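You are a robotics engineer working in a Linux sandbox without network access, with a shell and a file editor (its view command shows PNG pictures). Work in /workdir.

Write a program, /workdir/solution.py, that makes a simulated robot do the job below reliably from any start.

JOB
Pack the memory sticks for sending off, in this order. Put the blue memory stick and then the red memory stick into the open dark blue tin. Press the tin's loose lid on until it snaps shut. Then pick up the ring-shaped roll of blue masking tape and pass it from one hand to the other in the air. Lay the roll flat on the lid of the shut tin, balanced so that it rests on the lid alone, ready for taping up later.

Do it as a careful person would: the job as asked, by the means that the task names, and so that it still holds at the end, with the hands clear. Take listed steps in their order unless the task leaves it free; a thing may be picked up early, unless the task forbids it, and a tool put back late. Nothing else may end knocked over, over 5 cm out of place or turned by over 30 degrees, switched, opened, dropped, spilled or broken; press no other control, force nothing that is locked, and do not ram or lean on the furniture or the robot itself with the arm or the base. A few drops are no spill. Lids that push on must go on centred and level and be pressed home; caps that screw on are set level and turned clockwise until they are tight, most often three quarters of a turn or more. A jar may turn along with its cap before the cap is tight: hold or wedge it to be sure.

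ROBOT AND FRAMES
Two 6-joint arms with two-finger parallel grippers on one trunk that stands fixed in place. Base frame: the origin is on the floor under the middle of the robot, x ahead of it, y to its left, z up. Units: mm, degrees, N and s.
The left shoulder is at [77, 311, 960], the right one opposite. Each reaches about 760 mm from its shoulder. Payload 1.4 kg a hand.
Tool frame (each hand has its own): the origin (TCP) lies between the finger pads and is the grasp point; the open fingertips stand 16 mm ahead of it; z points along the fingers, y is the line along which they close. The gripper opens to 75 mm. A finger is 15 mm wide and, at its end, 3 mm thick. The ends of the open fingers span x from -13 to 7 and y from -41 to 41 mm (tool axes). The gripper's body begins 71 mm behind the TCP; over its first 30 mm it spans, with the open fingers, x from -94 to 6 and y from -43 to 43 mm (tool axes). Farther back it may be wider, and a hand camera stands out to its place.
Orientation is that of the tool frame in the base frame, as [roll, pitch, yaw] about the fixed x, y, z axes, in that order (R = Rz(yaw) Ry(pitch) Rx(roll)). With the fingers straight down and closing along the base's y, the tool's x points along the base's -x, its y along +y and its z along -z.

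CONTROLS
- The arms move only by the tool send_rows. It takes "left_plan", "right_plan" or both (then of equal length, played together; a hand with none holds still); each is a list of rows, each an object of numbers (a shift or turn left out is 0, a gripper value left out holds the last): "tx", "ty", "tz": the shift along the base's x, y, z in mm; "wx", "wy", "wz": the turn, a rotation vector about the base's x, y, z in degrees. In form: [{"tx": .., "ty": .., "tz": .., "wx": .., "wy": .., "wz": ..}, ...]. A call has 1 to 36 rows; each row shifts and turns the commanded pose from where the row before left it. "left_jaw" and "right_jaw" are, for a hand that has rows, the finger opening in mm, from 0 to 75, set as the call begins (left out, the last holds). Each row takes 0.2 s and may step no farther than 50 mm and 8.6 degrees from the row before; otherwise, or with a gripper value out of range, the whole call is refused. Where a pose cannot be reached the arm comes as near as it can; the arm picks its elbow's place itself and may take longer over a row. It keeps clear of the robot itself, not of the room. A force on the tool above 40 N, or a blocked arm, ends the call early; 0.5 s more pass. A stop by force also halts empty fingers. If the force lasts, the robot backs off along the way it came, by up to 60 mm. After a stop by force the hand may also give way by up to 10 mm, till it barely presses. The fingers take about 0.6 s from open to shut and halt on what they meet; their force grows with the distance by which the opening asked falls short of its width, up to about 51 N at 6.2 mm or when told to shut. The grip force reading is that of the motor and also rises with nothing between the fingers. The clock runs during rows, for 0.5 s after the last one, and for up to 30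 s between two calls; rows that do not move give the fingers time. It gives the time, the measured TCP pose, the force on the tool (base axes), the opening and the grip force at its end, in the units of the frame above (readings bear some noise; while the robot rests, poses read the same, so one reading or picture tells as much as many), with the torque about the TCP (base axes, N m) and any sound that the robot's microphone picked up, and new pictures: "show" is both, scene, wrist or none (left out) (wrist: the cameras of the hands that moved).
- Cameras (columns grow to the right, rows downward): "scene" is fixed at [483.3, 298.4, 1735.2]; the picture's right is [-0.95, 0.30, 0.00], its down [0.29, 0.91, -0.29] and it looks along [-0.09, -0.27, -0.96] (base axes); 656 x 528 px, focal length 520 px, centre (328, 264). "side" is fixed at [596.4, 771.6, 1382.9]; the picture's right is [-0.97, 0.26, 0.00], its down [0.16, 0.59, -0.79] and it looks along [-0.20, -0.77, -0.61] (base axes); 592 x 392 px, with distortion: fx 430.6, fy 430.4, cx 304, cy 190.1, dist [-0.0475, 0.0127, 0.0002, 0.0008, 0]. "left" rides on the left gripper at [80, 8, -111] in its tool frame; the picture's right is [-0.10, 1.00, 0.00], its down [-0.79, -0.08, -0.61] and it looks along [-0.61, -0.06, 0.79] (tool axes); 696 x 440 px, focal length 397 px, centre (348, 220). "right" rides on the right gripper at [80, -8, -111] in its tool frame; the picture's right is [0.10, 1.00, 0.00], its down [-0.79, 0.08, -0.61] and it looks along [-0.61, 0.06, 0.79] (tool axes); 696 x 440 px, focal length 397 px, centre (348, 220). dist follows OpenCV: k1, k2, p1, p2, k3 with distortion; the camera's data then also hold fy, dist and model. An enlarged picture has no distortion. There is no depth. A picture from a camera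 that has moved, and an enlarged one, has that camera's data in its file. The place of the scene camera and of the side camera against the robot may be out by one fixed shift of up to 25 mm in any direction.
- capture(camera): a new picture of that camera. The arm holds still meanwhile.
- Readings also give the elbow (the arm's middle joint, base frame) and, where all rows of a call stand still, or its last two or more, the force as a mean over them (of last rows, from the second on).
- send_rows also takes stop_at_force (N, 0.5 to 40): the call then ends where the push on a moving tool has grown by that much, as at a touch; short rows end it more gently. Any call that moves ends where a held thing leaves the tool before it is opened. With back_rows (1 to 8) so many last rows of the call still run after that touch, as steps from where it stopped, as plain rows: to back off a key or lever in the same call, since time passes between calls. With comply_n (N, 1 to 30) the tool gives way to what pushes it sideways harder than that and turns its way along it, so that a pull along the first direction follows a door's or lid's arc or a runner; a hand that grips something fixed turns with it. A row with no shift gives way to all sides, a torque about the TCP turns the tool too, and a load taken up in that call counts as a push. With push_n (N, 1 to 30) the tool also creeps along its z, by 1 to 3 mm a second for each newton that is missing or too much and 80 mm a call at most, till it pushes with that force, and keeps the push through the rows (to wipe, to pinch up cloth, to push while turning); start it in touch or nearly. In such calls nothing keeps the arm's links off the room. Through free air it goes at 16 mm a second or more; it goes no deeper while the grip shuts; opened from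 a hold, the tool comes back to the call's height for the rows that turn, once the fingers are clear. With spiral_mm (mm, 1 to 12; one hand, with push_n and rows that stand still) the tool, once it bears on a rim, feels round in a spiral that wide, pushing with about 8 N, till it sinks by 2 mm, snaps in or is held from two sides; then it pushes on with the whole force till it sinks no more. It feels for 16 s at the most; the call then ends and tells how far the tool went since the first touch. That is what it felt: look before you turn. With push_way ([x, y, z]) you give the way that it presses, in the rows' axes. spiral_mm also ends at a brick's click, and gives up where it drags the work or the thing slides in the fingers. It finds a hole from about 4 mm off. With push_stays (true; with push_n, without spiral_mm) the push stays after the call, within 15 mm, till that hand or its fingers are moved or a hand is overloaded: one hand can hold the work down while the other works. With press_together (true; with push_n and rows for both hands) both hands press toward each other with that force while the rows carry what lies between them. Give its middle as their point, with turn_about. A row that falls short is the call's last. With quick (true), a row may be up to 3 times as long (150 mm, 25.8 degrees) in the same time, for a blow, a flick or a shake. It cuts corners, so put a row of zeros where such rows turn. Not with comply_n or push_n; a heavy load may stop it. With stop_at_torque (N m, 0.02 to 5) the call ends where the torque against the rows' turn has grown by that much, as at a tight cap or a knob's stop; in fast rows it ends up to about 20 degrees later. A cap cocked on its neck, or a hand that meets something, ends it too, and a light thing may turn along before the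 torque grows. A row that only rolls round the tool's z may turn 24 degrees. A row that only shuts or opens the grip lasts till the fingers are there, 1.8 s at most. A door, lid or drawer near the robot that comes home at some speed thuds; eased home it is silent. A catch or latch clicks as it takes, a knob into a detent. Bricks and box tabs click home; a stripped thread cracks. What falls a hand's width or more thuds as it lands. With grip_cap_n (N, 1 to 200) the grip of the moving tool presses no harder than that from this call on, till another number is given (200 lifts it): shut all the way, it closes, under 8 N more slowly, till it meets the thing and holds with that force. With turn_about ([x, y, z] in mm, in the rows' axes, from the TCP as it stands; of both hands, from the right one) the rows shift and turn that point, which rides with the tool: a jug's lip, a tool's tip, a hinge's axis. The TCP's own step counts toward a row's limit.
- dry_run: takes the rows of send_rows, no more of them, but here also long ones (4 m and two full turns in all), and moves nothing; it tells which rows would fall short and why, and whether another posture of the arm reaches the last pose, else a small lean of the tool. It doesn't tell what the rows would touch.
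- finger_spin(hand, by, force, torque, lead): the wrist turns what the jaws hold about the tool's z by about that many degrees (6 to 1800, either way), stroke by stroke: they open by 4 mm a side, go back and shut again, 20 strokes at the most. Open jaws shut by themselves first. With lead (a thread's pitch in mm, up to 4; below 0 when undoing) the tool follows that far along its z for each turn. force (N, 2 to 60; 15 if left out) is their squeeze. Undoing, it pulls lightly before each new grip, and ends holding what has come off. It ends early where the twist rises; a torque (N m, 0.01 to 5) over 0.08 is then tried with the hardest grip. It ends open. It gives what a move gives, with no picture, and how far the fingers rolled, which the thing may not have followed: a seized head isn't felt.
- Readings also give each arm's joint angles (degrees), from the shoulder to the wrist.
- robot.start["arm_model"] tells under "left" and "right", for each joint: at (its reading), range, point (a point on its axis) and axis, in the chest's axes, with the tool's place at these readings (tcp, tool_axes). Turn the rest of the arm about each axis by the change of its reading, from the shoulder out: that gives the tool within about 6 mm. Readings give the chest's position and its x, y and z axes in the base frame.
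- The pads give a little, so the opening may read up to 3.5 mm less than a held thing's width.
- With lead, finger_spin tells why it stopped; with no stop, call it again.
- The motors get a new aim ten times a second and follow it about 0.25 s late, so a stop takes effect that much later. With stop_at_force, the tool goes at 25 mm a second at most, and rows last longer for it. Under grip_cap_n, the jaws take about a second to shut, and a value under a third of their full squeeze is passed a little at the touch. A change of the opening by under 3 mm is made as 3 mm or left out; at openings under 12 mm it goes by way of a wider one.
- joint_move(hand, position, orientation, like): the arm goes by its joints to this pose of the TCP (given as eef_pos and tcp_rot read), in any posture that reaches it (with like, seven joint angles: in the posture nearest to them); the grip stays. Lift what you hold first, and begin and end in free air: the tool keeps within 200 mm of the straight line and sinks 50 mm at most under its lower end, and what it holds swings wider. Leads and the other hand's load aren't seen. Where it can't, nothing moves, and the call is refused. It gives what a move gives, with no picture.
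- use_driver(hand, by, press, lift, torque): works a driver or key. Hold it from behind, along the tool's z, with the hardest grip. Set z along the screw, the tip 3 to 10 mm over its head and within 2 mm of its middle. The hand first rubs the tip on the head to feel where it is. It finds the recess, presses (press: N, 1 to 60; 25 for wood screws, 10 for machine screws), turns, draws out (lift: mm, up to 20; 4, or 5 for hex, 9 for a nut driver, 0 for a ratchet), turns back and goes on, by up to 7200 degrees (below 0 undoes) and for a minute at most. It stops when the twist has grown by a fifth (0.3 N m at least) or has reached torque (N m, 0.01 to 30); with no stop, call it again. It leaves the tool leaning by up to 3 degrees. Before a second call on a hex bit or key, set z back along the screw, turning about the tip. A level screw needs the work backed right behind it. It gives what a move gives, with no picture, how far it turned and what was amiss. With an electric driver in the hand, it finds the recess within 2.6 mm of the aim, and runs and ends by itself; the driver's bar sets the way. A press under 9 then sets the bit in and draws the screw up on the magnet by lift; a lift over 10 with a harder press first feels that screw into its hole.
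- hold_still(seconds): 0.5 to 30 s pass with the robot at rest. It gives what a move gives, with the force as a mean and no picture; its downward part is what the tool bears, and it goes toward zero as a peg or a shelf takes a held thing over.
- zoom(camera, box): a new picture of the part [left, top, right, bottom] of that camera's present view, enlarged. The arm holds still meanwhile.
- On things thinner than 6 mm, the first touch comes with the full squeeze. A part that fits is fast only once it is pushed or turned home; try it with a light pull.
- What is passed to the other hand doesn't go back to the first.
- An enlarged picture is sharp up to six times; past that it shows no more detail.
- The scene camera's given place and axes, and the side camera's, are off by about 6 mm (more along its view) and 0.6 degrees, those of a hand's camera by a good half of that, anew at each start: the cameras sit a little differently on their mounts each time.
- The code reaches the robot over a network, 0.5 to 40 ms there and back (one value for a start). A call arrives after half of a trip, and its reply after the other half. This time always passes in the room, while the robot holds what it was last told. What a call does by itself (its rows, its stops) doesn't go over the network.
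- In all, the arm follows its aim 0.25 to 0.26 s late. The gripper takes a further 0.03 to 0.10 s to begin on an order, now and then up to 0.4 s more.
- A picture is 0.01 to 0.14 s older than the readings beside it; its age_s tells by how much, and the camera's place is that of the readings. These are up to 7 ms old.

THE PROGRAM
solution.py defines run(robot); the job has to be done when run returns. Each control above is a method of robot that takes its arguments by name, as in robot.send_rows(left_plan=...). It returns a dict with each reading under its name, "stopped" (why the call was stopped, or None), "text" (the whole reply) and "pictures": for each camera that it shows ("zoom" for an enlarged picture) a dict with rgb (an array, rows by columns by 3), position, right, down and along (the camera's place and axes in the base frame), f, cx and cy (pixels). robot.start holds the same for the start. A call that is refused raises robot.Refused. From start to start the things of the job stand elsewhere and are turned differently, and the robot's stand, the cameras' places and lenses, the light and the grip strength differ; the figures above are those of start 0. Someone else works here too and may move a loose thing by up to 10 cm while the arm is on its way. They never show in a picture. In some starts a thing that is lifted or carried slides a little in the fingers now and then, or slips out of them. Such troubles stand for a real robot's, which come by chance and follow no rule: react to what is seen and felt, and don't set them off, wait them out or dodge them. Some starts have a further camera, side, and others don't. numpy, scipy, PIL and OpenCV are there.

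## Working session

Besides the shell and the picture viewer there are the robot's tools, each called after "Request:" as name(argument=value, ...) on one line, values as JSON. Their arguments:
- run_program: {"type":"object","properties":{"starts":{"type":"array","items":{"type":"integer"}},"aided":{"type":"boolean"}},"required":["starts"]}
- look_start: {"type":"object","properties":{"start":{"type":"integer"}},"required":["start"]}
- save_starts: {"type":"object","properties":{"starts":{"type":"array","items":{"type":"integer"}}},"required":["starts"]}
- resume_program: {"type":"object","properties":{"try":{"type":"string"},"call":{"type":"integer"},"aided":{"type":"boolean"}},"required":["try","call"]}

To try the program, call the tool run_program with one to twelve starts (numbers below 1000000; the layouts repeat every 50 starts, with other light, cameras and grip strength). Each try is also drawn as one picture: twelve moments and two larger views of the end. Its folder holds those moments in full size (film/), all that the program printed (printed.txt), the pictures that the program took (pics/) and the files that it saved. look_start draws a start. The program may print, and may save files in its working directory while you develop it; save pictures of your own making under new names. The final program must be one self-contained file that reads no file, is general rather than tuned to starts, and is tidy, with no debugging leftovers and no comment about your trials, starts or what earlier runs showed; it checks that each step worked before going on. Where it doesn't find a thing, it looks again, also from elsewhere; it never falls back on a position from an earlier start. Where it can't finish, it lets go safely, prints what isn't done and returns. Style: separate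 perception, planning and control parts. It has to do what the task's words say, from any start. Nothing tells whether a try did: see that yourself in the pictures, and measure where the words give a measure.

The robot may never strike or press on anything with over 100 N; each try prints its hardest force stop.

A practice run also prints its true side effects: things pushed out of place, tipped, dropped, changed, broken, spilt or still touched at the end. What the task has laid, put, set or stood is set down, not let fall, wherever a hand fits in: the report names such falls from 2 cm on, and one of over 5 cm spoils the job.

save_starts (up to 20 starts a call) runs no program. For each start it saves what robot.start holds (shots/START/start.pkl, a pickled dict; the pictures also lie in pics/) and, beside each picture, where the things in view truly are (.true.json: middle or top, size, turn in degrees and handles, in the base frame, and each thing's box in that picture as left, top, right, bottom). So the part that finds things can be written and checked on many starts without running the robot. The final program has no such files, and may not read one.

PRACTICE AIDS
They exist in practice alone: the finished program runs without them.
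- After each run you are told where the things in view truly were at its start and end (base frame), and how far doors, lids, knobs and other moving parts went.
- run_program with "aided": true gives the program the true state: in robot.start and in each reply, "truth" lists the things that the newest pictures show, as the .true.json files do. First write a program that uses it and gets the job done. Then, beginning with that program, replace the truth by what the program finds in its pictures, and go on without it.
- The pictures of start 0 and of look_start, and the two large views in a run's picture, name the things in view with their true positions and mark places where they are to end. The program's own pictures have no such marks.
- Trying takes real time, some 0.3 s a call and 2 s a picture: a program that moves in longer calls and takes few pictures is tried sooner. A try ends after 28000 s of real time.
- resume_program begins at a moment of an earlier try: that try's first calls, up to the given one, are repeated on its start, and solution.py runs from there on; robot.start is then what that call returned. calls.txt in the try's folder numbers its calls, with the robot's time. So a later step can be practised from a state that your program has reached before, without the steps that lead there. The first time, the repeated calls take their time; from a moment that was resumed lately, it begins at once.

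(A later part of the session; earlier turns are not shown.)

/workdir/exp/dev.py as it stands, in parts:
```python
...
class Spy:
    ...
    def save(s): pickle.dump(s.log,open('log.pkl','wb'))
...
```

View /tmp/ends.png

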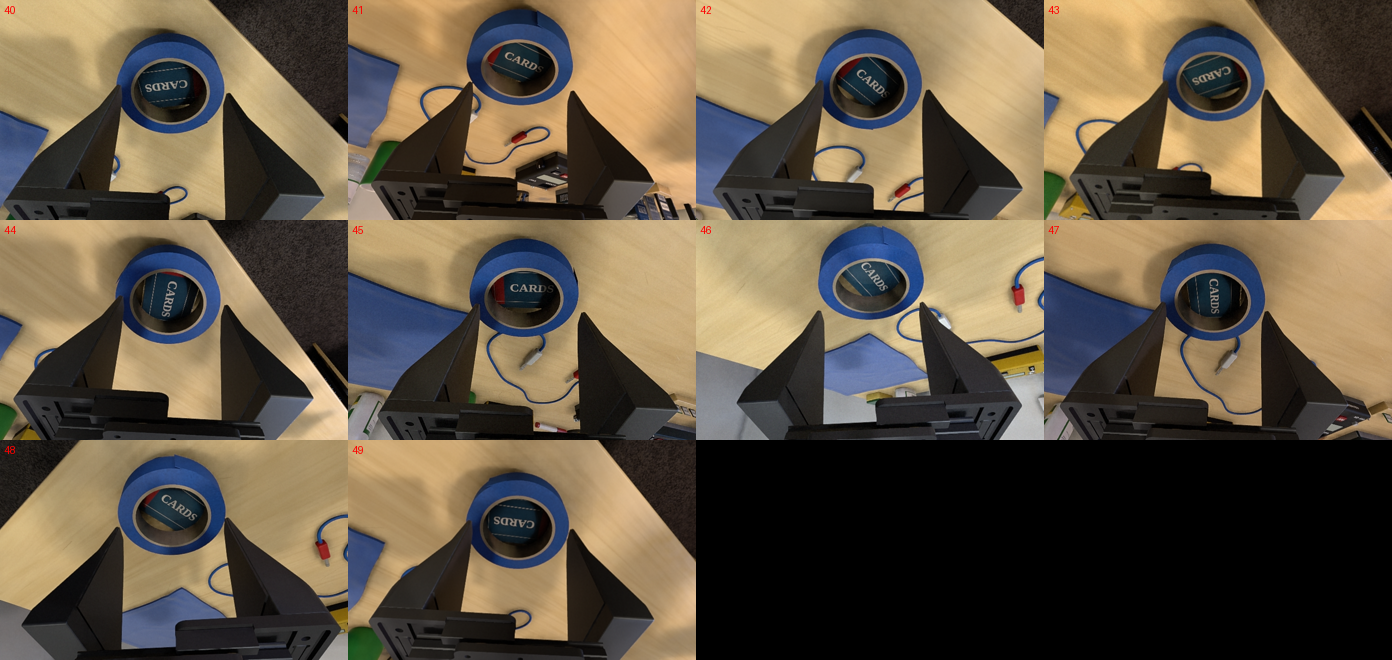

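View /workdir/runs/043_start45/film.png

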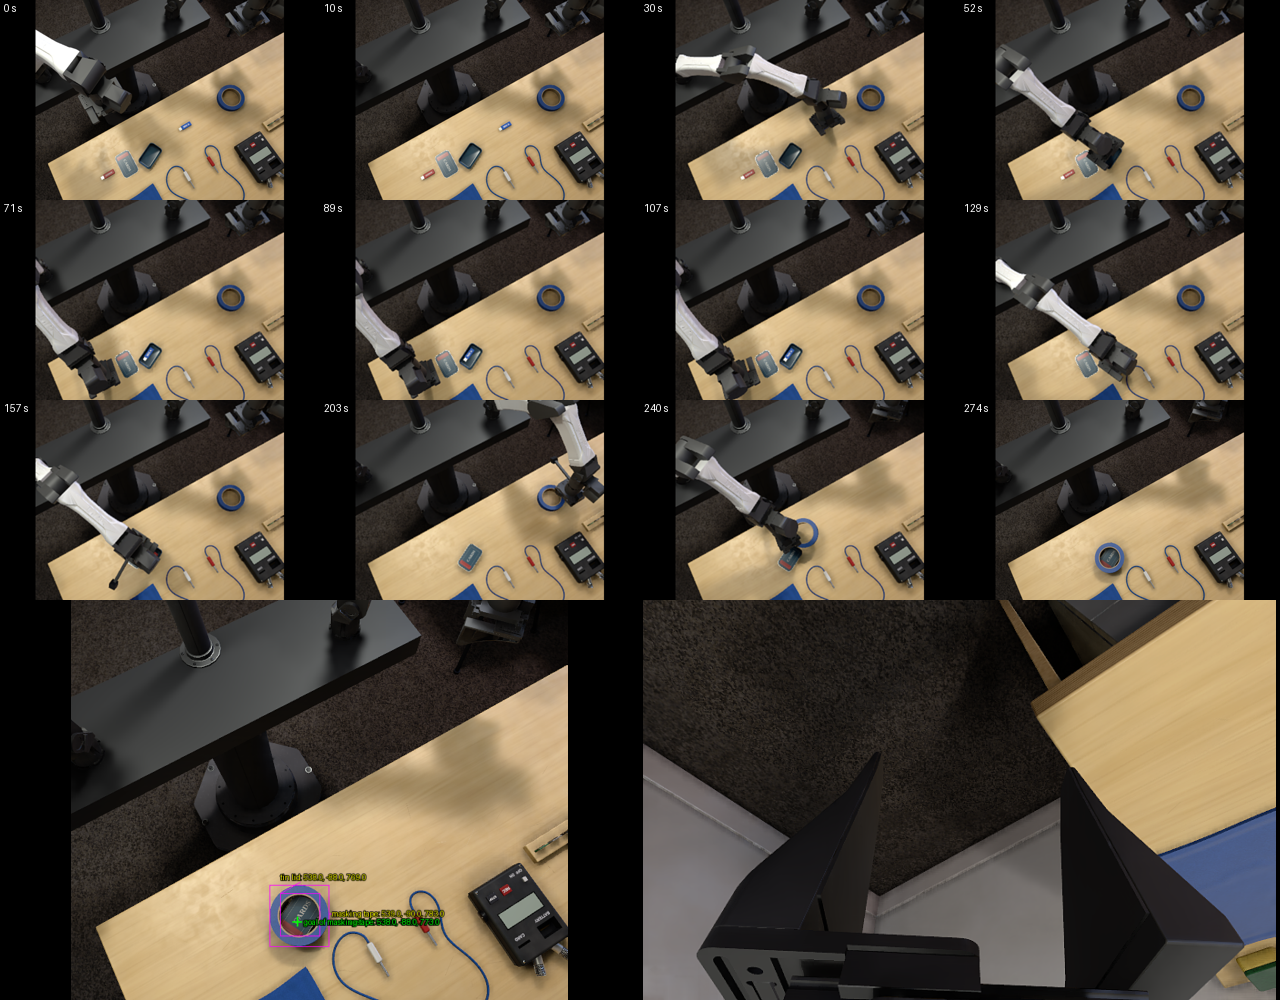

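```bash
cd /workdir; cat > t55.py <<'E'
from PIL import Image, ImageDraw
W,H=348,220
L=[(45,n) for n in "046 050 054 059 061 065 070 074 083 087 092 094".split()]+[(47,n) for n in "015 018 022 025 036 038 042 045".split()]
m=Image.new("RGB",(W*4,H*5))
for k,(s,n) in enumerate(L):
    im=Image.open(f"runs/043_start{s}/pics/{n}_right.png").convert("RGB").resize((W,H)); ImageDraw.Draw(im).text((4,4),f"{s}:{n}",fill=(255,0,0))
    m.paste(im,((k%4)*W,(k//4)*H))
m.save("/tmp/m2.png")
E
python3 t55.py; sed -n 40,85p runs/043_start45/calls.txt | tr '\n' ';'; echo; sed -n 8,40p runs/043_start47/calls.txt | tr '\n' ';'
```

```text
40 61.1 s send_rows;41 61.2 s capture;42 62.7 s send_rows;43 64.4 s send_rows;44 64.4 s capture;45 67.1 s send_rows;46 69.3 s send_rows;47 71.2 s send_rows;48 71.3 s capture;49 74.0 s send_rows;50 74.0 s capture;51 76.3 s send_rows;52 77.7 s send_rows;53 77.7 s capture;54 79.8 s send_rows;55 82.2 s send_rows;56 84.0 s send_rows;57 84.0 s capture;58 86.9 s send_rows;59 88.8 s send_rows;60 88.9 s capture;61 91.5 s send_rows;62 93.5 s send_rows;63 95.4 s send_rows;64 96.8 s send_rows;65 100.5 s send_rows;66 105.3 s send_rows;67 105.3 s capture;68 107.2 s send_rows;69 108.9 s send_rows;70 109.0 s capture;71 111.5 s send_rows;72 113.6 s send_rows;73 115.6 s send_rows;74 115.6 s capture;75 118.4 s send_rows;76 118.4 s capture;77 121.2 s send_rows;78 122.8 s send_rows;79 122.8 s capture;80 124.8 s send_rows;81 127.1 s send_rows;82 129.1 s send_rows;83 130.8 s send_rows;84 132.5 s send_rows;85 132.5 s capture;
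8 10.2 s zoom;9 10.6 s capture;10 16.4 s send_rows;11 16.4 s capture;12 19.5 s send_rows;13 19.5 s capture;14 21.6 s send_rows;15 21.6 s capture;16 24.9 s send_rows;17 26.7 s send_rows;18 26.7 s capture;19 28.5 s send_rows;20 30.2 s send_rows;21 30.2 s capture;22 32.9 s send_rows;23 38.4 s send_rows;24 40.1 s send_rows;25 42.1 s send_rows;26 48.6 s send_rows;27 56.4 s send_rows;28 56.4 s capture;29 58.9 s send_rows;30 58.9 s capture;31 61.9 s send_rows;32 63.6 s send_rows;33 63.6 s capture;34 65.0 s send_rows;35 66.8 s send_rows;36 66.8 s capture;37 69.5 s send_rows;38 72.0 s send_rows;39 73.9 s send_rows;40 73.9 s capture;
```

View /tmp/m2.png

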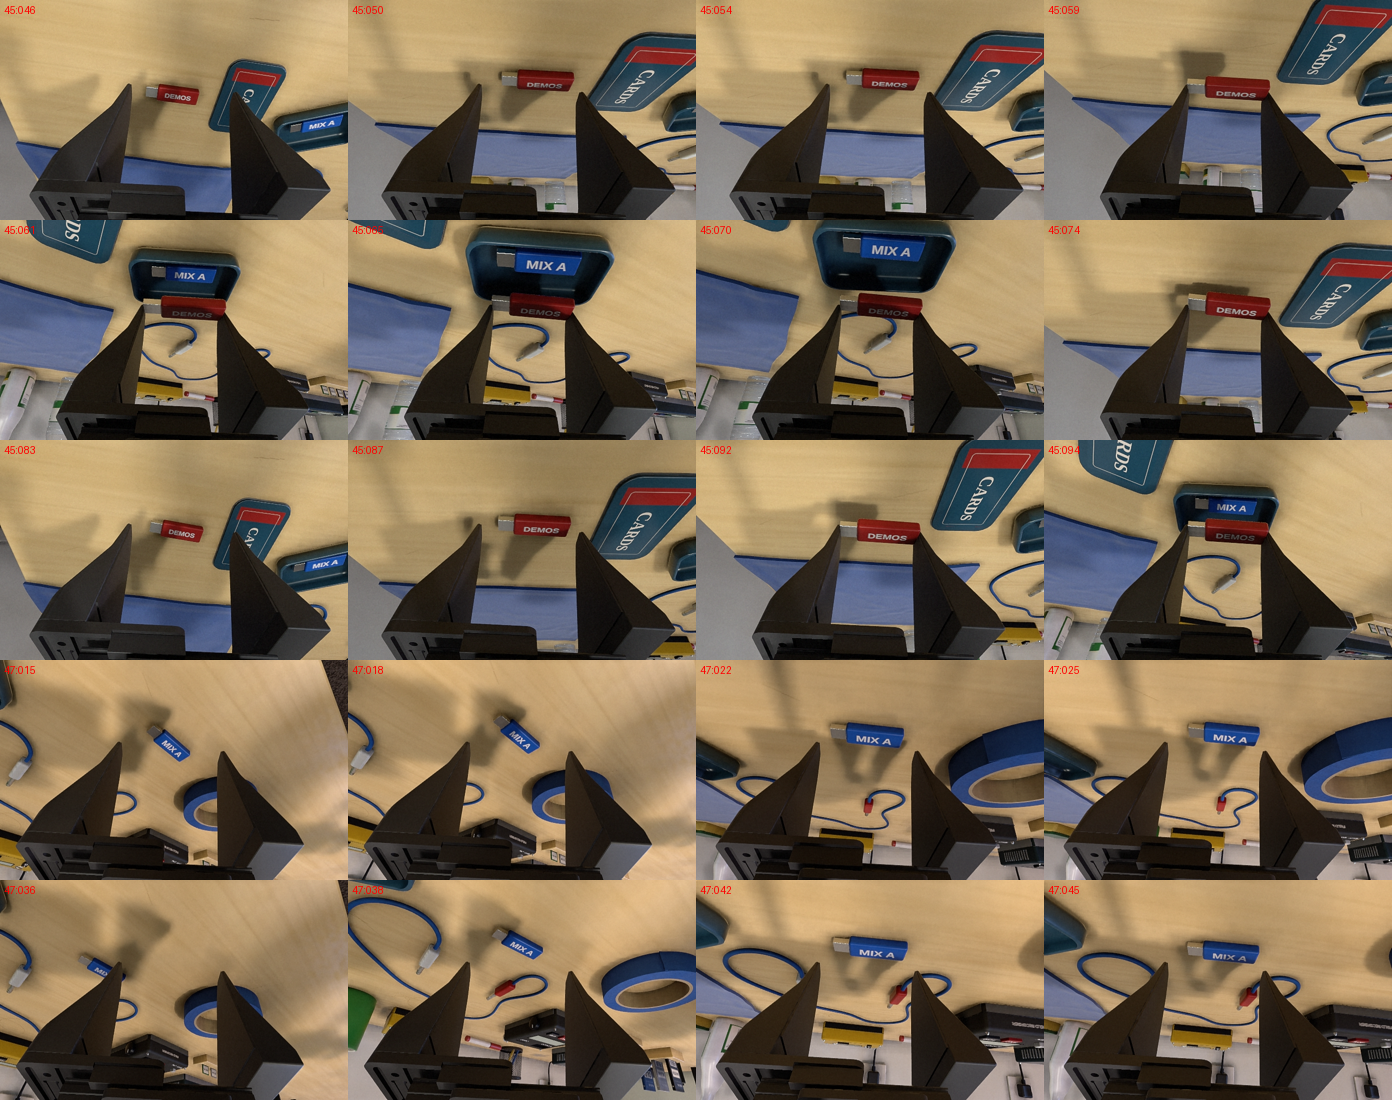

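Request:
run_program(starts=[730104,731212,732319,733423,734526,735631,736738,737840,738945,739046,740148,741207])

```text
start 730104: the program ran to its end; ended at 227 s after 128 calls; force stops 0; side effects: none; picture: runs/044_start730104/film.png
truly, at the start (base frame, mm): memory stick middle [550.0, 98.0, 754.0], turned 0.0 degrees; tin middle [475.0, -27.0, 758.0], turned 77.0 degrees; memory stick middle [560.0, -262.0, 754.0], turned 0.0 degrees; masking tape middle [616.0, 254.0, 762.0], turned -3.0 degrees; tin lid middle [560.0, -180.0, 751.0], turned 0.0 degrees; patch lead plug middle [735.0, 110.0, 756.0], turned 112.0 degrees; field recorder stop key middle [750.0, 246.0, 790.0], slid to -0.0 (shut 0.0, open 2.0); field recorder record key middle [750.0, 278.0, 790.0], slid to -0.0 (shut 0.0, open 2.0)
truly, at the end (base frame, mm): memory stick middle [464.0, -21.0, 758.0], turned -12.0 degrees; tin middle [477.0, -25.0, 758.0], turned 78.0 degrees; memory stick middle [487.0, -29.0, 758.0], turned -12.0 degrees; masking tape middle [475.0, -29.0, 783.0], turned 9.0 degrees; tin lid middle [477.0, -25.0, 769.0], turned 77.0 degrees
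truly, parts that move: field recorder stop key slides from 0 (shut) to 2 (open) mm: -0 at the start, -0 to -0 on the way, -0 at the end; field recorder record key slides from 0 (shut) to 2 (open) mm: -0 at the start, -0 to -0 on the way, -0 at the end; top pedestal drawer slides from 0 (shut) to 455 (open) mm: 0 at the start, 0 to 0 on the way, 0 at the end; recorder level wheel turns from 0 (shut) to 270 (open) degrees: 135 at the start, 135 to 135 on the way, 135 at the end; tester switch turns from -12 (shut) to 12 (open) degrees: -12 at the start, -12 to -12 on the way, -12 at the end; test key slides from 0 (shut) to 2 (open) mm: -0 at the start, -0 to -0 on the way, -0 at the end; recorder power switch slides from 0 (shut) to 8 (open) mm: 0 at the start, 0 to 0 on the way, 0 at the end; middle pedestal drawer slides from 0 (shut) to 455 (open) mm: 0 at the start, 0 to 0 on the way, 0 at the end

start 731212: the program ran to its end; ended at 238 s after 121 calls; force stops 0; side effects: none; picture: runs/044_start731212/film.png
truly, at the start (base frame, mm): memory stick middle [450.0, 148.0, 754.0], turned 0.0 degrees; tin middle [483.0, 41.0, 758.0], turned -75.0 degrees; memory stick middle [460.0, -212.0, 754.0], turned 0.0 degrees; masking tape middle [526.0, 321.0, 762.0], turned -48.0 degrees; tin lid middle [460.0, -130.0, 751.0], turned 0.0 degrees; patch lead plug middle [635.0, 160.0, 756.0], turned 112.0 degrees; field recorder stop key middle [650.0, 296.0, 790.0], slid to -0.0 (shut 0.0, open 2.0); field recorder record key middle [650.0, 328.0, 790.0], slid to -0.0 (shut 0.0, open 2.0); patch lead plug middle [635.0, 50.0, 756.0], turned -112.0 degrees; recorder level wheel middle [670.0, 266.0, 771.0], turned to 135.0 degrees (shut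 0.0, open 270.0); recorder power switch middle [652.0, 372.0, 792.0], slid to 0.0 (shut 0.0, open 8.0); patch lead middle [674.0, 107.0, 753.0]; memory card middle [620.0, 449.0, 772.0], turned -90.0 degrees; field recorder middle [718.0, 330.0, 769.0], turned -90.0 degrees; memory card middle [620.0, 483.0, 772.0], turned -90.0 degrees
truly, at the end (base frame, mm): memory stick middle [475.0, 33.0, 758.0], turned 16.0 degrees; tin middle [487.0, 34.0, 758.0], turned -75.0 degrees; memory stick middle [501.0, 37.0, 758.0], turned 16.0 degrees; masking tape middle [487.0, 32.0, 783.0], turned -17.0 degrees; tin lid middle [487.0, 34.0, 769.0], turned 105.0 degrees; memory card middle [620.0, 483.0, 772.0], turned -90.0 degrees; memory card middle [620.0, 449.0, 772.0], turned -90.0 degrees; memory card middle [620.0, 517.0, 772.0], turned -90.0 degrees; card rack middle [620.0, 500.0, 759.0], turned -90.0 degrees; memory card middle [620.0, 551.0, 772.0], turned -90.0 degrees
truly, parts that move: field recorder stop key slides from 0 (shut) to 2 (open) mm: -0 at the start, -0 to -0 on the way, -0 at the end; field recorder record key slides from 0 (shut) to 2 (open) mm: -0 at the start, -0 to -0 on the way, -0 at the end; recorder level wheel turns from 0 (shut) to 270 (open) degrees: 135 at the start, 135 to 135 on the way, 135 at the end; recorder power switch slides from 0 (shut) to 8 (open) mm: 0 at the start, 0 to 0 on the way, 0 at the end; top pedestal drawer slides from 0 (shut) to 455 (open) mm: 0 at the start, 0 to 0 on the way, 0 at the end; test key slides from 0 (shut) to 2 (open) mm: -0 at the start, -0 to -0 on the way, -0 at the end; tester switch turns from -12 (shut) to 12 (open) degrees: -12 at the start, -12 to -12 on the way, -12 at the end

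start 732319: the program ran to its end; ended at 233 s after 127 calls; force stops 0; side effects: none; picture: runs/044_start732319/film.png
truly, at the start (base frame, mm): memory stick middle [450.0, 98.0, 754.0], turned 0.0 degrees; tin middle [356.0, 19.0, 758.0], turned -167.0 degrees; memory stick middle [460.0, -262.0, 754.0], turned 0.0 degrees; masking tape middle [465.0, 327.0, 762.0], turned -156.0 degrees; tin lid middle [460.0, -180.0, 751.0], turned 0.0 degrees; patch lead plug middle [635.0, 110.0, 756.0], turned 112.0 degrees; field recorder stop key middle [650.0, 246.0, 790.0], slid to -0.0 (shut 0.0, open 2.0); field recorder record key middle [650.0, 278.0, 790.0], slid to -0.0 (shut 0.0, open 2.0); recorder level wheel middle [670.0, 216.0, 771.0], turned to 135.0 degrees (shut 0.0, open 270.0); patch lead plug middle [635.0, 0.0, 756.0], turned -112.0 degrees; memory card middle [620.0, 399.0, 772.0], turned -90.0 degrees; patch lead middle [674.0, 57.0, 753.0]; memory card middle [620.0, 433.0, 772.0], turned -90.0 degrees; field recorder middle [718.0, 280.0, 769.0], turned -90.0 degrees; card rack middle [620.0, 450.0, 759.0], turned -90.0 degrees; memory card middle [620.0, 467.0, 772.0], turned -90.0 degrees
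truly, at the end (base frame, mm): memory stick middle [357.0, 32.0, 758.0], turned -77.0 degrees; tin middle [364.0, 20.0, 758.0], turned -168.0 degrees; memory stick middle [364.0, 6.0, 758.0], turned 103.0 degrees; masking tape middle [361.0, 15.0, 783.0], turned -120.0 degrees; tin lid middle [364.0, 20.0, 769.0], turned 14.0 degrees; memory card middle [620.0, 467.0, 772.0], turned -90.0 degrees; memory card middle [620.0, 433.0, 772.0], turned -90.0 degrees; memory card middle [620.0, 399.0, 772.0], turned -90.0 degrees; card rack middle [620.0, 450.0, 759.0], turned -90.0 degrees; solid state drive middle [594.0, 680.0, 808.0], turned -90.0 degrees
truly, parts that move: field recorder stop key slides from 0 (shut) to 2 (open) mm: -0 at the start, -0 to -0 on the way, -0 at the end; field recorder record key slides from 0 (shut) to 2 (open) mm: -0 at the start, -0 to -0 on the way, -0 at the end; recorder level wheel turns from 0 (shut) to 270 (open) degrees: 135 at the start, 135 to 135 on the way, 135 at the end; top pedestal drawer slides from 0 (shut) to 455 (open) mm: 0 at the start, 0 to 0 on the way, 0 at the end; recorder power switch slides from 0 (shut) to 8 (open) mm: 0 at the start, 0 to 0 on the way, 0 at the end; middle pedestal drawer slides from 0 (shut) to 455 (open) mm: 0 at the start, 0 to 0 on the way, 0 at the end; copy station switch turns from -12 (shut) to 12 (open) degrees: -12 at the start, -12 to -12 on the way, -12 at the end; test key slides from 0 (shut) to 2 (open) mm: -0 at the start, -0 to -0 on the way, -0 at the end

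start 733423: the program ran to its end; ended at 267 s after 145 calls; force stops 0; side effects: none; picture: runs/044_start733423/film.png
truly, at the start (base frame, mm): memory stick middle [500.0, 148.0, 754.0], turned 0.0 degrees; tin middle [462.0, 23.0, 758.0], turned -2.0 degrees; memory stick middle [510.0, -212.0, 754.0], turned 0.0 degrees; masking tape middle [478.0, 359.0, 762.0], turned 95.0 degrees; tin lid middle [510.0, -130.0, 751.0], turned 0.0 degrees; patch lead plug middle [685.0, 160.0, 756.0], turned 112.0 degrees; field recorder stop key middle [700.0, 296.0, 790.0], slid to -0.0 (shut 0.0, open 2.0); field recorder record key middle [700.0, 328.0, 790.0], slid to -0.0 (shut 0.0, open 2.0); patch lead plug middle [685.0, 50.0, 756.0], turned -112.0 degrees; recorder level wheel middle [720.0, 266.0, 771.0], turned to 135.0 degrees (shut 0.0, open 270.0); recorder power switch middle [702.0, 372.0, 792.0], slid to 0.0 (shut 0.0, open 8.0)
truly, at the end (base frame, mm): memory stick middle [462.0, 32.0, 758.0], turned -92.0 degrees; tin middle [463.0, 21.0, 758.0], turned -2.0 degrees; memory stick middle [464.0, 9.0, 758.0], turned 87.0 degrees; masking tape middle [462.0, 18.0, 783.0], turned 123.0 degrees; tin lid middle [463.0, 21.0, 769.0], turned -2.0 degrees
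truly, parts that move: field recorder stop key slides from 0 (shut) to 2 (open) mm: -0 at the start, -0 to -0 on the way, -0 at the end; field recorder record key slides from 0 (shut) to 2 (open) mm: -0 at the start, -0 to -0 on the way, -0 at the end; recorder level wheel turns from 0 (shut) to 270 (open) degrees: 135 at the start, 135 to 135 on the way, 135 at the end; recorder power switch slides from 0 (shut) to 8 (open) mm: 0 at the start, 0 to 0 on the way, 0 at the end; top pedestal drawer slides from 0 (shut) to 455 (open) mm: 0 at the start, 0 to 0 on the way, 0 at the end; test key slides from 0 (shut) to 2 (open) mm: -0 at the start, -0 to -0 on the way, -0 at the end
Trouble: the roll is not under the hand.

start 734526: the program ran to its end; ended at 254 s after 157 calls; force stops 0; side effects: none; picture: runs/044_start734526/film.png
truly, at the start (base frame, mm): memory stick middle [450.0, 48.0, 754.0], turned 0.0 degrees; tin middle [355.0, -107.0, 758.0], turned -70.0 degrees; memory stick middle [460.0, -312.0, 754.0], turned 0.0 degrees; masking tape middle [362.0, 176.0, 762.0], turned 8.0 degrees; tin lid middle [460.0, -230.0, 751.0], turned 0.0 degrees; memory card middle [620.0, 417.0, 772.0], turned -90.0 degrees; memory card middle [620.0, 383.0, 772.0], turned -90.0 degrees; patch lead plug middle [635.0, -50.0, 756.0], turned -112.0 degrees; memory card middle [620.0, 451.0, 772.0], turned -90.0 degrees; memory card middle [620.0, 349.0, 772.0], turned -90.0 degrees; card rack middle [620.0, 400.0, 759.0], turned -90.0 degrees; recorder power switch middle [652.0, 272.0, 792.0], slid to 0.0 (shut 0.0, open 8.0)
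truly, at the end (base frame, mm): memory stick middle [348.0, -111.0, 758.0], turned 20.0 degrees; tin middle [360.0, -107.0, 758.0], turned -70.0 degrees; memory stick middle [372.0, -102.0, 758.0], turned 20.0 degrees; masking tape middle [358.0, -110.0, 783.0], turned 136.0 degrees; tin lid middle [360.0, -107.0, 769.0], turned 110.0 degrees
truly, parts that move: recorder power switch slides from 0 (shut) to 8 (open) mm: 0 at the start, 0 to 0 on the way, 0 at the end; top pedestal drawer slides from 0 (shut) to 455 (open) mm: 0 at the start, 0 to 0 on the way, 0 at the end; field recorder stop key slides from 0 (shut) to 2 (open) mm: -0 at the start, -0 to -0 on the way, -0 at the end; recorder level wheel turns from 0 (shut) to 270 (open) degrees: 135 at the start, 135 to 135 on the way, 135 at the end; field recorder record key slides from 0 (shut) to 2 (open) mm: -0 at the start, -0 to -0 on the way, -0 at the end; tester switch turns from -12 (shut) to 12 (open) degrees: -12 at the start, -12 to -12 on the way, -12 at the end; test key slides from 0 (shut) to 2 (open) mm: -0 at the start, -0 to -0 on the way, -0 at the end

start 735631: the program ran to its end; ended at 204 s after 115 calls; force stops 0; side effects: none; picture: runs/044_start735631/film.png
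truly, at the start (base frame, mm): memory stick middle [450.0, 98.0, 754.0], turned 0.0 degrees; tin middle [404.0, -75.0, 758.0], turned 30.0 degrees; memory stick middle [460.0, -262.0, 754.0], turned 0.0 degrees; masking tape middle [450.0, 342.0, 762.0], turned 86.0 degrees; tin lid middle [460.0, -180.0, 751.0], turned 0.0 degrees; patch lead plug middle [635.0, 110.0, 756.0], turned 112.0 degrees; patch lead plug middle [635.0, 0.0, 756.0], turned -112.0 degrees; field recorder stop key middle [650.0, 246.0, 790.0], slid to -0.0 (shut 0.0, open 2.0); patch lead middle [674.0, 57.0, 753.0]; field recorder record key middle [650.0, 278.0, 790.0], slid to -0.0 (shut 0.0, open 2.0); recorder level wheel middle [670.0, 216.0, 771.0], turned to 135.0 degrees (shut 0.0, open 270.0); microfibre cloth middle [736.0, -284.0, 753.0], its own corners [[566.0, -450.0, 753.0], [890.0, -452.0, 753.0], [898.0, -129.0, 754.0], [575.0, -127.0, 753.0]], 100% lying open
truly, at the end (base frame, mm): memory stick middle [394.0, -66.0, 758.0], turned -60.0 degrees; tin middle [400.0, -77.0, 758.0], turned 31.0 degrees; memory stick middle [405.0, -87.0, 758.0], turned 120.0 degrees; masking tape middle [399.0, -78.0, 783.0], turned 103.0 degrees; tin lid middle [400.0, -77.0, 769.0], turned 30.0 degrees; card rack middle [620.0, 450.0, 759.0], turned -90.0 degrees; solid state drive middle [594.0, 680.0, 808.0], turned -90.0 degrees
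truly, parts that move: field recorder stop key slides from 0 (shut) to 2 (open) mm: -0 at the start, -0 to -0 on the way, -0 at the end; field recorder record key slides from 0 (shut) to 2 (open) mm: -0 at the start, -0 to -0 on the way, -0 at the end; recorder level wheel turns from 0 (shut) to 270 (open) degrees: 135 at the start, 135 to 135 on the way, 135 at the end; top pedestal drawer slides from 0 (shut) to 455 (open) mm: 0 at the start, 0 to 0 on the way, 0 at the end; tester switch turns from -12 (shut) to 12 (open) degrees: -12 at the start, -12 to -12 on the way, -12 at the end; test key slides from 0 (shut) to 2 (open) mm: -0 at the start, -0 to -0 on the way, -0 at the end; recorder power switch slides from 0 (shut) to 8 (open) mm: 0 at the start, 0 to 0 on the way, 0 at the end; copy station switch turns from -12 (shut) to 12 (open) degrees: -12 at the start, -12 to -12 on the way, -12 at the end

start 736738: the program ran to its end; ended at 334 s after 171 calls; force stops 0; side effects: none; picture: runs/044_start736738/film.png
truly, at the start (base frame, mm): memory stick middle [500.0, 98.0, 754.0], turned 0.0 degrees; tin middle [544.0, -61.0, 758.0], turned -62.0 degrees; memory stick middle [510.0, -262.0, 754.0], turned 0.0 degrees; masking tape middle [525.0, 205.0, 762.0], turned -98.0 degrees; tin lid middle [510.0, -180.0, 751.0], turned 0.0 degrees; memory card middle [670.0, 433.0, 772.0], turned -90.0 degrees; memory card middle [670.0, 467.0, 772.0], turned -90.0 degrees; memory card middle [670.0, 399.0, 772.0], turned -90.0 degrees; card rack middle [670.0, 450.0, 759.0], turned -90.0 degrees
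truly, at the end (base frame, mm): memory stick middle [555.0, -47.0, 758.0], turned 49.0 degrees; tin middle [547.0, -58.0, 758.0], turned -41.0 degrees; memory stick middle [540.0, -66.0, 758.0], turned 49.0 degrees; masking tape middle [544.0, -60.0, 783.0], turned -76.0 degrees; tin lid middle [547.0, -58.0, 769.0], turned -42.0 degrees
truly, parts that move: top pedestal drawer slides from 0 (shut) to 455 (open) mm: 0 at the start, 0 to 0 on the way, 0 at the end; recorder level wheel turns from 0 (shut) to 270 (open) degrees: 135 at the start, 135 to 135 on the way, 135 at the end; field recorder stop key slides from 0 (shut) to 2 (open) mm: -0 at the start, -0 to -0 on the way, -0 at the end; field recorder record key slides from 0 (shut) to 2 (open) mm: -0 at the start, -0 to -0 on the way, -0 at the end; test key slides from 0 (shut) to 2 (open) mm: -0 at the start, -0 to -0 on the way, -0 at the end; tester switch turns from -12 (shut) to 12 (open) degrees: -12 at the start, -12 to -12 on the way, -12 at the end; recorder power switch slides from 0 (shut) to 8 (open) mm: 0 at the start, 0 to 0 on the way, 0 at the end

start 737840: the program ran to its end; ended at 235 s after 139 calls; force stops 0; side effects: none; picture: runs/044_start737840/film.png
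truly, at the start (base frame, mm): memory stick middle [500.0, 98.0, 754.0], turned 0.0 degrees; tin middle [438.0, -41.0, 758.0], turned -42.0 degrees; memory stick middle [510.0, -262.0, 754.0], turned 0.0 degrees; masking tape middle [542.0, 338.0, 762.0], turned 138.0 degrees; tin lid middle [510.0, -180.0, 751.0], turned 0.0 degrees; patch lead plug middle [685.0, 110.0, 756.0], turned 112.0 degrees; field recorder stop key middle [700.0, 246.0, 790.0], slid to -0.0 (shut 0.0, open 2.0); field recorder record key middle [700.0, 278.0, 790.0], slid to -0.0 (shut 0.0, open 2.0); recorder power switch middle [702.0, 322.0, 792.0], slid to 0.0 (shut 0.0, open 8.0); recorder level wheel middle [720.0, 216.0, 771.0], turned to 135.0 degrees (shut 0.0, open 270.0); patch lead plug middle [685.0, 0.0, 756.0], turned -112.0 degrees; memory card middle [670.0, 399.0, 772.0], turned -90.0 degrees; patch lead middle [724.0, 57.0, 753.0]; memory card middle [670.0, 433.0, 772.0], turned -90.0 degrees
truly, at the end (base frame, mm): memory stick middle [444.0, -30.0, 758.0], turned -134.0 degrees; tin middle [439.0, -41.0, 758.0], turned -43.0 degrees; memory stick middle [431.0, -52.0, 758.0], turned 47.0 degrees; masking tape middle [439.0, -42.0, 783.0], turned 147.0 degrees; tin lid middle [439.0, -41.0, 769.0], turned -43.0 degrees
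truly, parts that move: field recorder stop key slides from 0 (shut) to 2 (open) mm: -0 at the start, -0 to -0 on the way, -0 at the end; field recorder record key slides from 0 (shut) to 2 (open) mm: -0 at the start, -0 to -0 on the way, -0 at the end; recorder power switch slides from 0 (shut) to 8 (open) mm: 0 at the start, 0 to 0 on the way, 0 at the end; recorder level wheel turns from 0 (shut) to 270 (open) degrees: 135 at the start, 135 to 135 on the way, 135 at the end; top pedestal drawer slides from 0 (shut) to 455 (open) mm: 0 at the start, 0 to 0 on the way, 0 at the end

start 738945: the program ran to its end; ended at 271 s after 177 calls; force stops 0; side effects: none; picture: runs/044_start738945/film.png
truly, at the start (base frame, mm): memory stick middle [500.0, 98.0, 754.0], turned 0.0 degrees; tin middle [531.0, -84.0, 758.0], turned 115.0 degrees; memory stick middle [510.0, -262.0, 754.0], turned 0.0 degrees; masking tape middle [495.0, 330.0, 762.0], turned -138.0 degrees; tin lid middle [510.0, -180.0, 751.0], turned 0.0 degrees; memory card middle [670.0, 433.0, 772.0], turned -90.0 degrees; memory card middle [670.0, 467.0, 772.0], turned -90.0 degrees; memory card middle [670.0, 399.0, 772.0], turned -90.0 degrees; memory card middle [670.0, 501.0, 772.0], turned -90.0 degrees; card rack middle [670.0, 450.0, 759.0], turned -90.0 degrees; patch lead plug middle [685.0, 0.0, 756.0], turned -112.0 degrees
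truly, at the end (base frame, mm): memory stick middle [537.0, -75.0, 758.0], turned 24.0 degrees; tin middle [528.0, -80.0, 758.0], turned 115.0 degrees; memory stick middle [517.0, -86.0, 758.0], turned 24.0 degrees; masking tape middle [529.0, -81.0, 783.0], turned -124.0 degrees; tin lid middle [528.0, -80.0, 769.0], turned -65.0 degrees
truly, parts that move: field recorder record key slides from 0 (shut) to 2 (open) mm: -0 at the start, -0 to -0 on the way, -0 at the end; field recorder stop key slides from 0 (shut) to 2 (open) mm: -0 at the start, -0 to -0 on the way, -0 at the end; recorder power switch slides from 0 (shut) to 8 (open) mm: 0 at the start, 0 to 0 on the way, 0 at the end; recorder level wheel turns from 0 (shut) to 270 (open) degrees: 135 at the start, 135 to 135 on the way, 135 at the end; top pedestal drawer slides from 0 (shut) to 455 (open) mm: 0 at the start, 0 to 0 on the way, 0 at the end; test key slides from 0 (shut) to 2 (open) mm: -0 at the start, -0 to -0 on the way, -0 at the end; middle pedestal drawer slides from 0 (shut) to 455 (open) mm: 0 at the start, 0 to 0 on the way, 0 at the end

start 739046: the program ran to its end; ended at 304 s after 155 calls; force stops 0; side effects: none; picture: runs/044_start739046/film.png
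truly, at the start (base frame, mm): memory stick middle [550.0, 148.0, 754.0], turned 0.0 degrees; tin middle [582.0, 19.0, 758.0], turned -163.0 degrees; memory stick middle [560.0, -212.0, 754.0], turned 0.0 degrees; masking tape middle [506.0, 296.0, 762.0], turned -158.0 degrees; tin lid middle [560.0, -130.0, 751.0], turned 0.0 degrees
truly, at the end (base frame, mm): memory stick middle [500.0, 28.0, 758.0], turned -74.0 degrees; tin middle [507.0, 17.0, 758.0], turned -164.0 degrees; memory stick middle [510.0, 6.0, 758.0], turned 105.0 degrees; masking tape middle [506.0, 16.0, 783.0], turned -131.0 degrees; tin lid middle [507.0, 17.0, 769.0], turned 17.0 degrees
truly, parts that move: recorder level wheel turns from 0 (shut) to 270 (open) degrees: 135 at the start, 135 to 135 on the way, 135 at the end; field recorder stop key slides from 0 (shut) to 2 (open) mm: -0 at the start, -0 to -0 on the way, -0 at the end; field recorder record key slides from 0 (shut) to 2 (open) mm: -0 at the start, -0 to -0 on the way, -0 at the end; top pedestal drawer slides from 0 (shut) to 455 (open) mm: 0 at the start, 0 to 0 on the way, 0 at the end; recorder power switch slides from 0 (shut) to 8 (open) mm: 0 at the start, 0 to 0 on the way, 0 at the end; test key slides from 0 (shut) to 2 (open) mm: -0 at the start, -0 to -0 on the way, -0 at the end

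start 740148: the program ran to its end; ended at 297 s after 146 calls; force stops 0; side effects: none; picture: runs/044_start740148/film.png
truly, at the start (base frame, mm): memory stick middle [550.0, 148.0, 754.0], turned 0.0 degrees; tin middle [566.0, 36.0, 758.0], turned -146.0 degrees; memory stick middle [560.0, -212.0, 754.0], turned 0.0 degrees; masking tape middle [516.0, 337.0, 762.0], turned -154.0 degrees; tin lid middle [560.0, -130.0, 751.0], turned 0.0 degrees
truly, at the end (base frame, mm): memory stick middle [496.0, 48.0, 758.0], turned -79.0 degrees; tin middle [501.0, 38.0, 758.0], turned -167.0 degrees; memory stick middle [503.0, 28.0, 758.0], turned 103.0 degrees; masking tape middle [501.0, 36.0, 783.0], turned -130.0 degrees; tin lid middle [501.0, 38.0, 769.0], turned 13.0 degrees
truly, parts that move: recorder level wheel turns from 0 (shut) to 270 (open) degrees: 135 at the start, 135 to 135 on the way, 135 at the end; field recorder stop key slides from 0 (shut) to 2 (open) mm: -0 at the start, -0 to -0 on the way, -0 at the end; field recorder record key slides from 0 (shut) to 2 (open) mm: -0 at the start, -0 to -0 on the way, -0 at the end; recorder power switch slides from 0 (shut) to 8 (open) mm: 0 at the start, 0 to 0 on the way, 0 at the end; top pedestal drawer slides from 0 (shut) to 455 (open) mm: 0 at the start, 0 to 0 on the way, 0 at the end; tester switch turns from -12 (shut) to 12 (open) degrees: -12 at the start, -12 to -12 on the way, -12 at the end

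start 741207: the program ran to its end; ended at 226 s after 136 calls; force stops 0; side effects: none; picture: runs/044_start741207/film.png
truly, at the start (base frame, mm): memory stick middle [450.0, 98.0, 754.0], turned 0.0 degrees; tin middle [385.0, -93.0, 758.0], turned -99.0 degrees; memory stick middle [460.0, -262.0, 754.0], turned 0.0 degrees; masking tape middle [507.0, 247.0, 762.0], turned -43.0 degrees; tin lid middle [460.0, -180.0, 751.0], turned 0.0 degrees; patch lead plug middle [635.0, 0.0, 756.0], turned -112.0 degrees; memory card middle [620.0, 433.0, 772.0], turned -90.0 degrees; memory card middle [620.0, 467.0, 772.0], turned -90.0 degrees; memory card middle [620.0, 399.0, 772.0], turned -90.0 degrees; memory card middle [620.0, 501.0, 772.0], turned -90.0 degrees; card rack middle [620.0, 450.0, 759.0], turned -90.0 degrees; solid state drive middle [594.0, 680.0, 808.0], turned -90.0 degrees; recorder power switch middle [652.0, 322.0, 792.0], slid to 0.0 (shut 0.0, open 8.0); field recorder record key middle [650.0, 278.0, 790.0], slid to -0.0 (shut 0.0, open 2.0)
truly, at the end (base frame, mm): memory stick middle [374.0, -86.0, 758.0], turned -8.0 degrees; tin middle [386.0, -89.0, 758.0], turned -98.0 degrees; memory stick middle [396.0, -94.0, 758.0], turned -9.0 degrees; masking tape middle [385.0, -92.0, 783.0], turned -19.0 degrees; tin lid middle [386.0, -89.0, 769.0], turned 81.0 degrees; memory card middle [620.0, 467.0, 772.0], turned -90.0 degrees; memory card middle [620.0, 433.0, 772.0], turned -90.0 degrees; card rack middle [620.0, 450.0, 759.0], turned -90.0 degrees; solid state drive middle [594.0, 680.0, 808.0], turned -90.0 degrees
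truly, parts that move: recorder power switch slides from 0 (shut) to 8 (open) mm: 0 at the start, 0 to 0 on the way, 0 at the end; field recorder record key slides from 0 (shut) to 2 (open) mm: -0 at the start, -0 to -0 on the way, -0 at the end; top pedestal drawer slides from 0 (shut) to 455 (open) mm: 0 at the start, 0 to 0 on the way, 0 at the end; field recorder stop key slides from 0 (shut) to 2 (open) mm: -0 at the start, -0 to -0 on the way, -0 at the end; recorder level wheel turns from 0 (shut) to 270 (open) degrees: 135 at the start, 135 to 135 on the way, 135 at the end; test key slides from 0 (shut) to 2 (open) mm: -0 at the start, -0 to -0 on the way, -0 at the end; tester switch turns from -12 (shut) to 12 (open) degrees: -12 at the start, -12 to -12 on the way, -12 at the end
```

```bash
cd /workdir; cat > t54.py <<'E'
import glob
from PIL import Image, ImageDraw
W,H=348,220
m=Image.new("RGB",(W*4,H*3))
for k,d in enumerate(sorted(glob.glob("runs/044_start*"))):
    f=sorted(glob.glob(d+"/pics/*.png"))
    im=Image.open(f[-1]).convert("RGB").resize((W,H)); ImageDraw.Draw(im).text((4,4),d[-6:],fill=(255,0,0))
    m.paste(im,((k%4)*W,(k//4)*H))
m.save("/tmp/ends.png")
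E
python3 t54.py; md5sum solution.py final_v2.py runs/044_start741207/solution.py; grep -c "Not done" runs/04[34]_start*/printed.txt | grep -v ":0"
```

```text
bbede79dd82df1c1369a933deaac0c8a  solution.py
bbede79dd82df1c1369a933deaac0c8a  final_v2.py
bbede79dd82df1c1369a933deaac0c8a  runs/044_start741207/solution.py
```

View /tmp/ends.png

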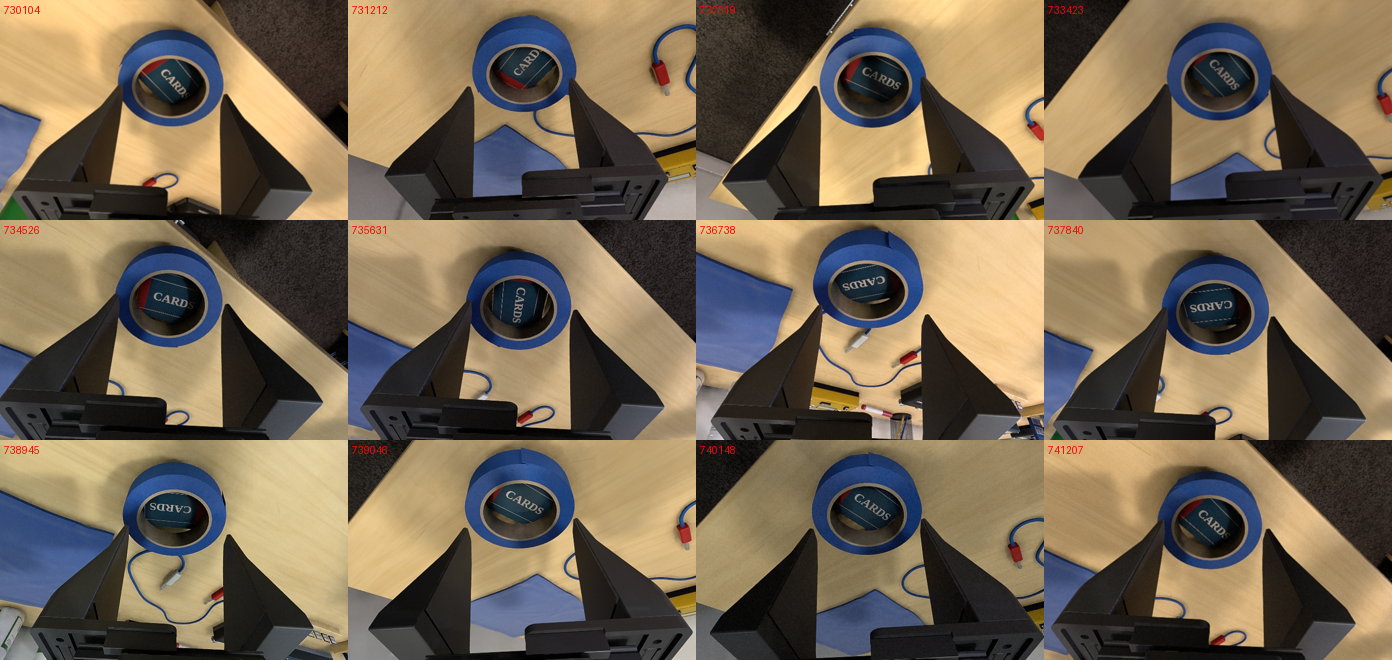

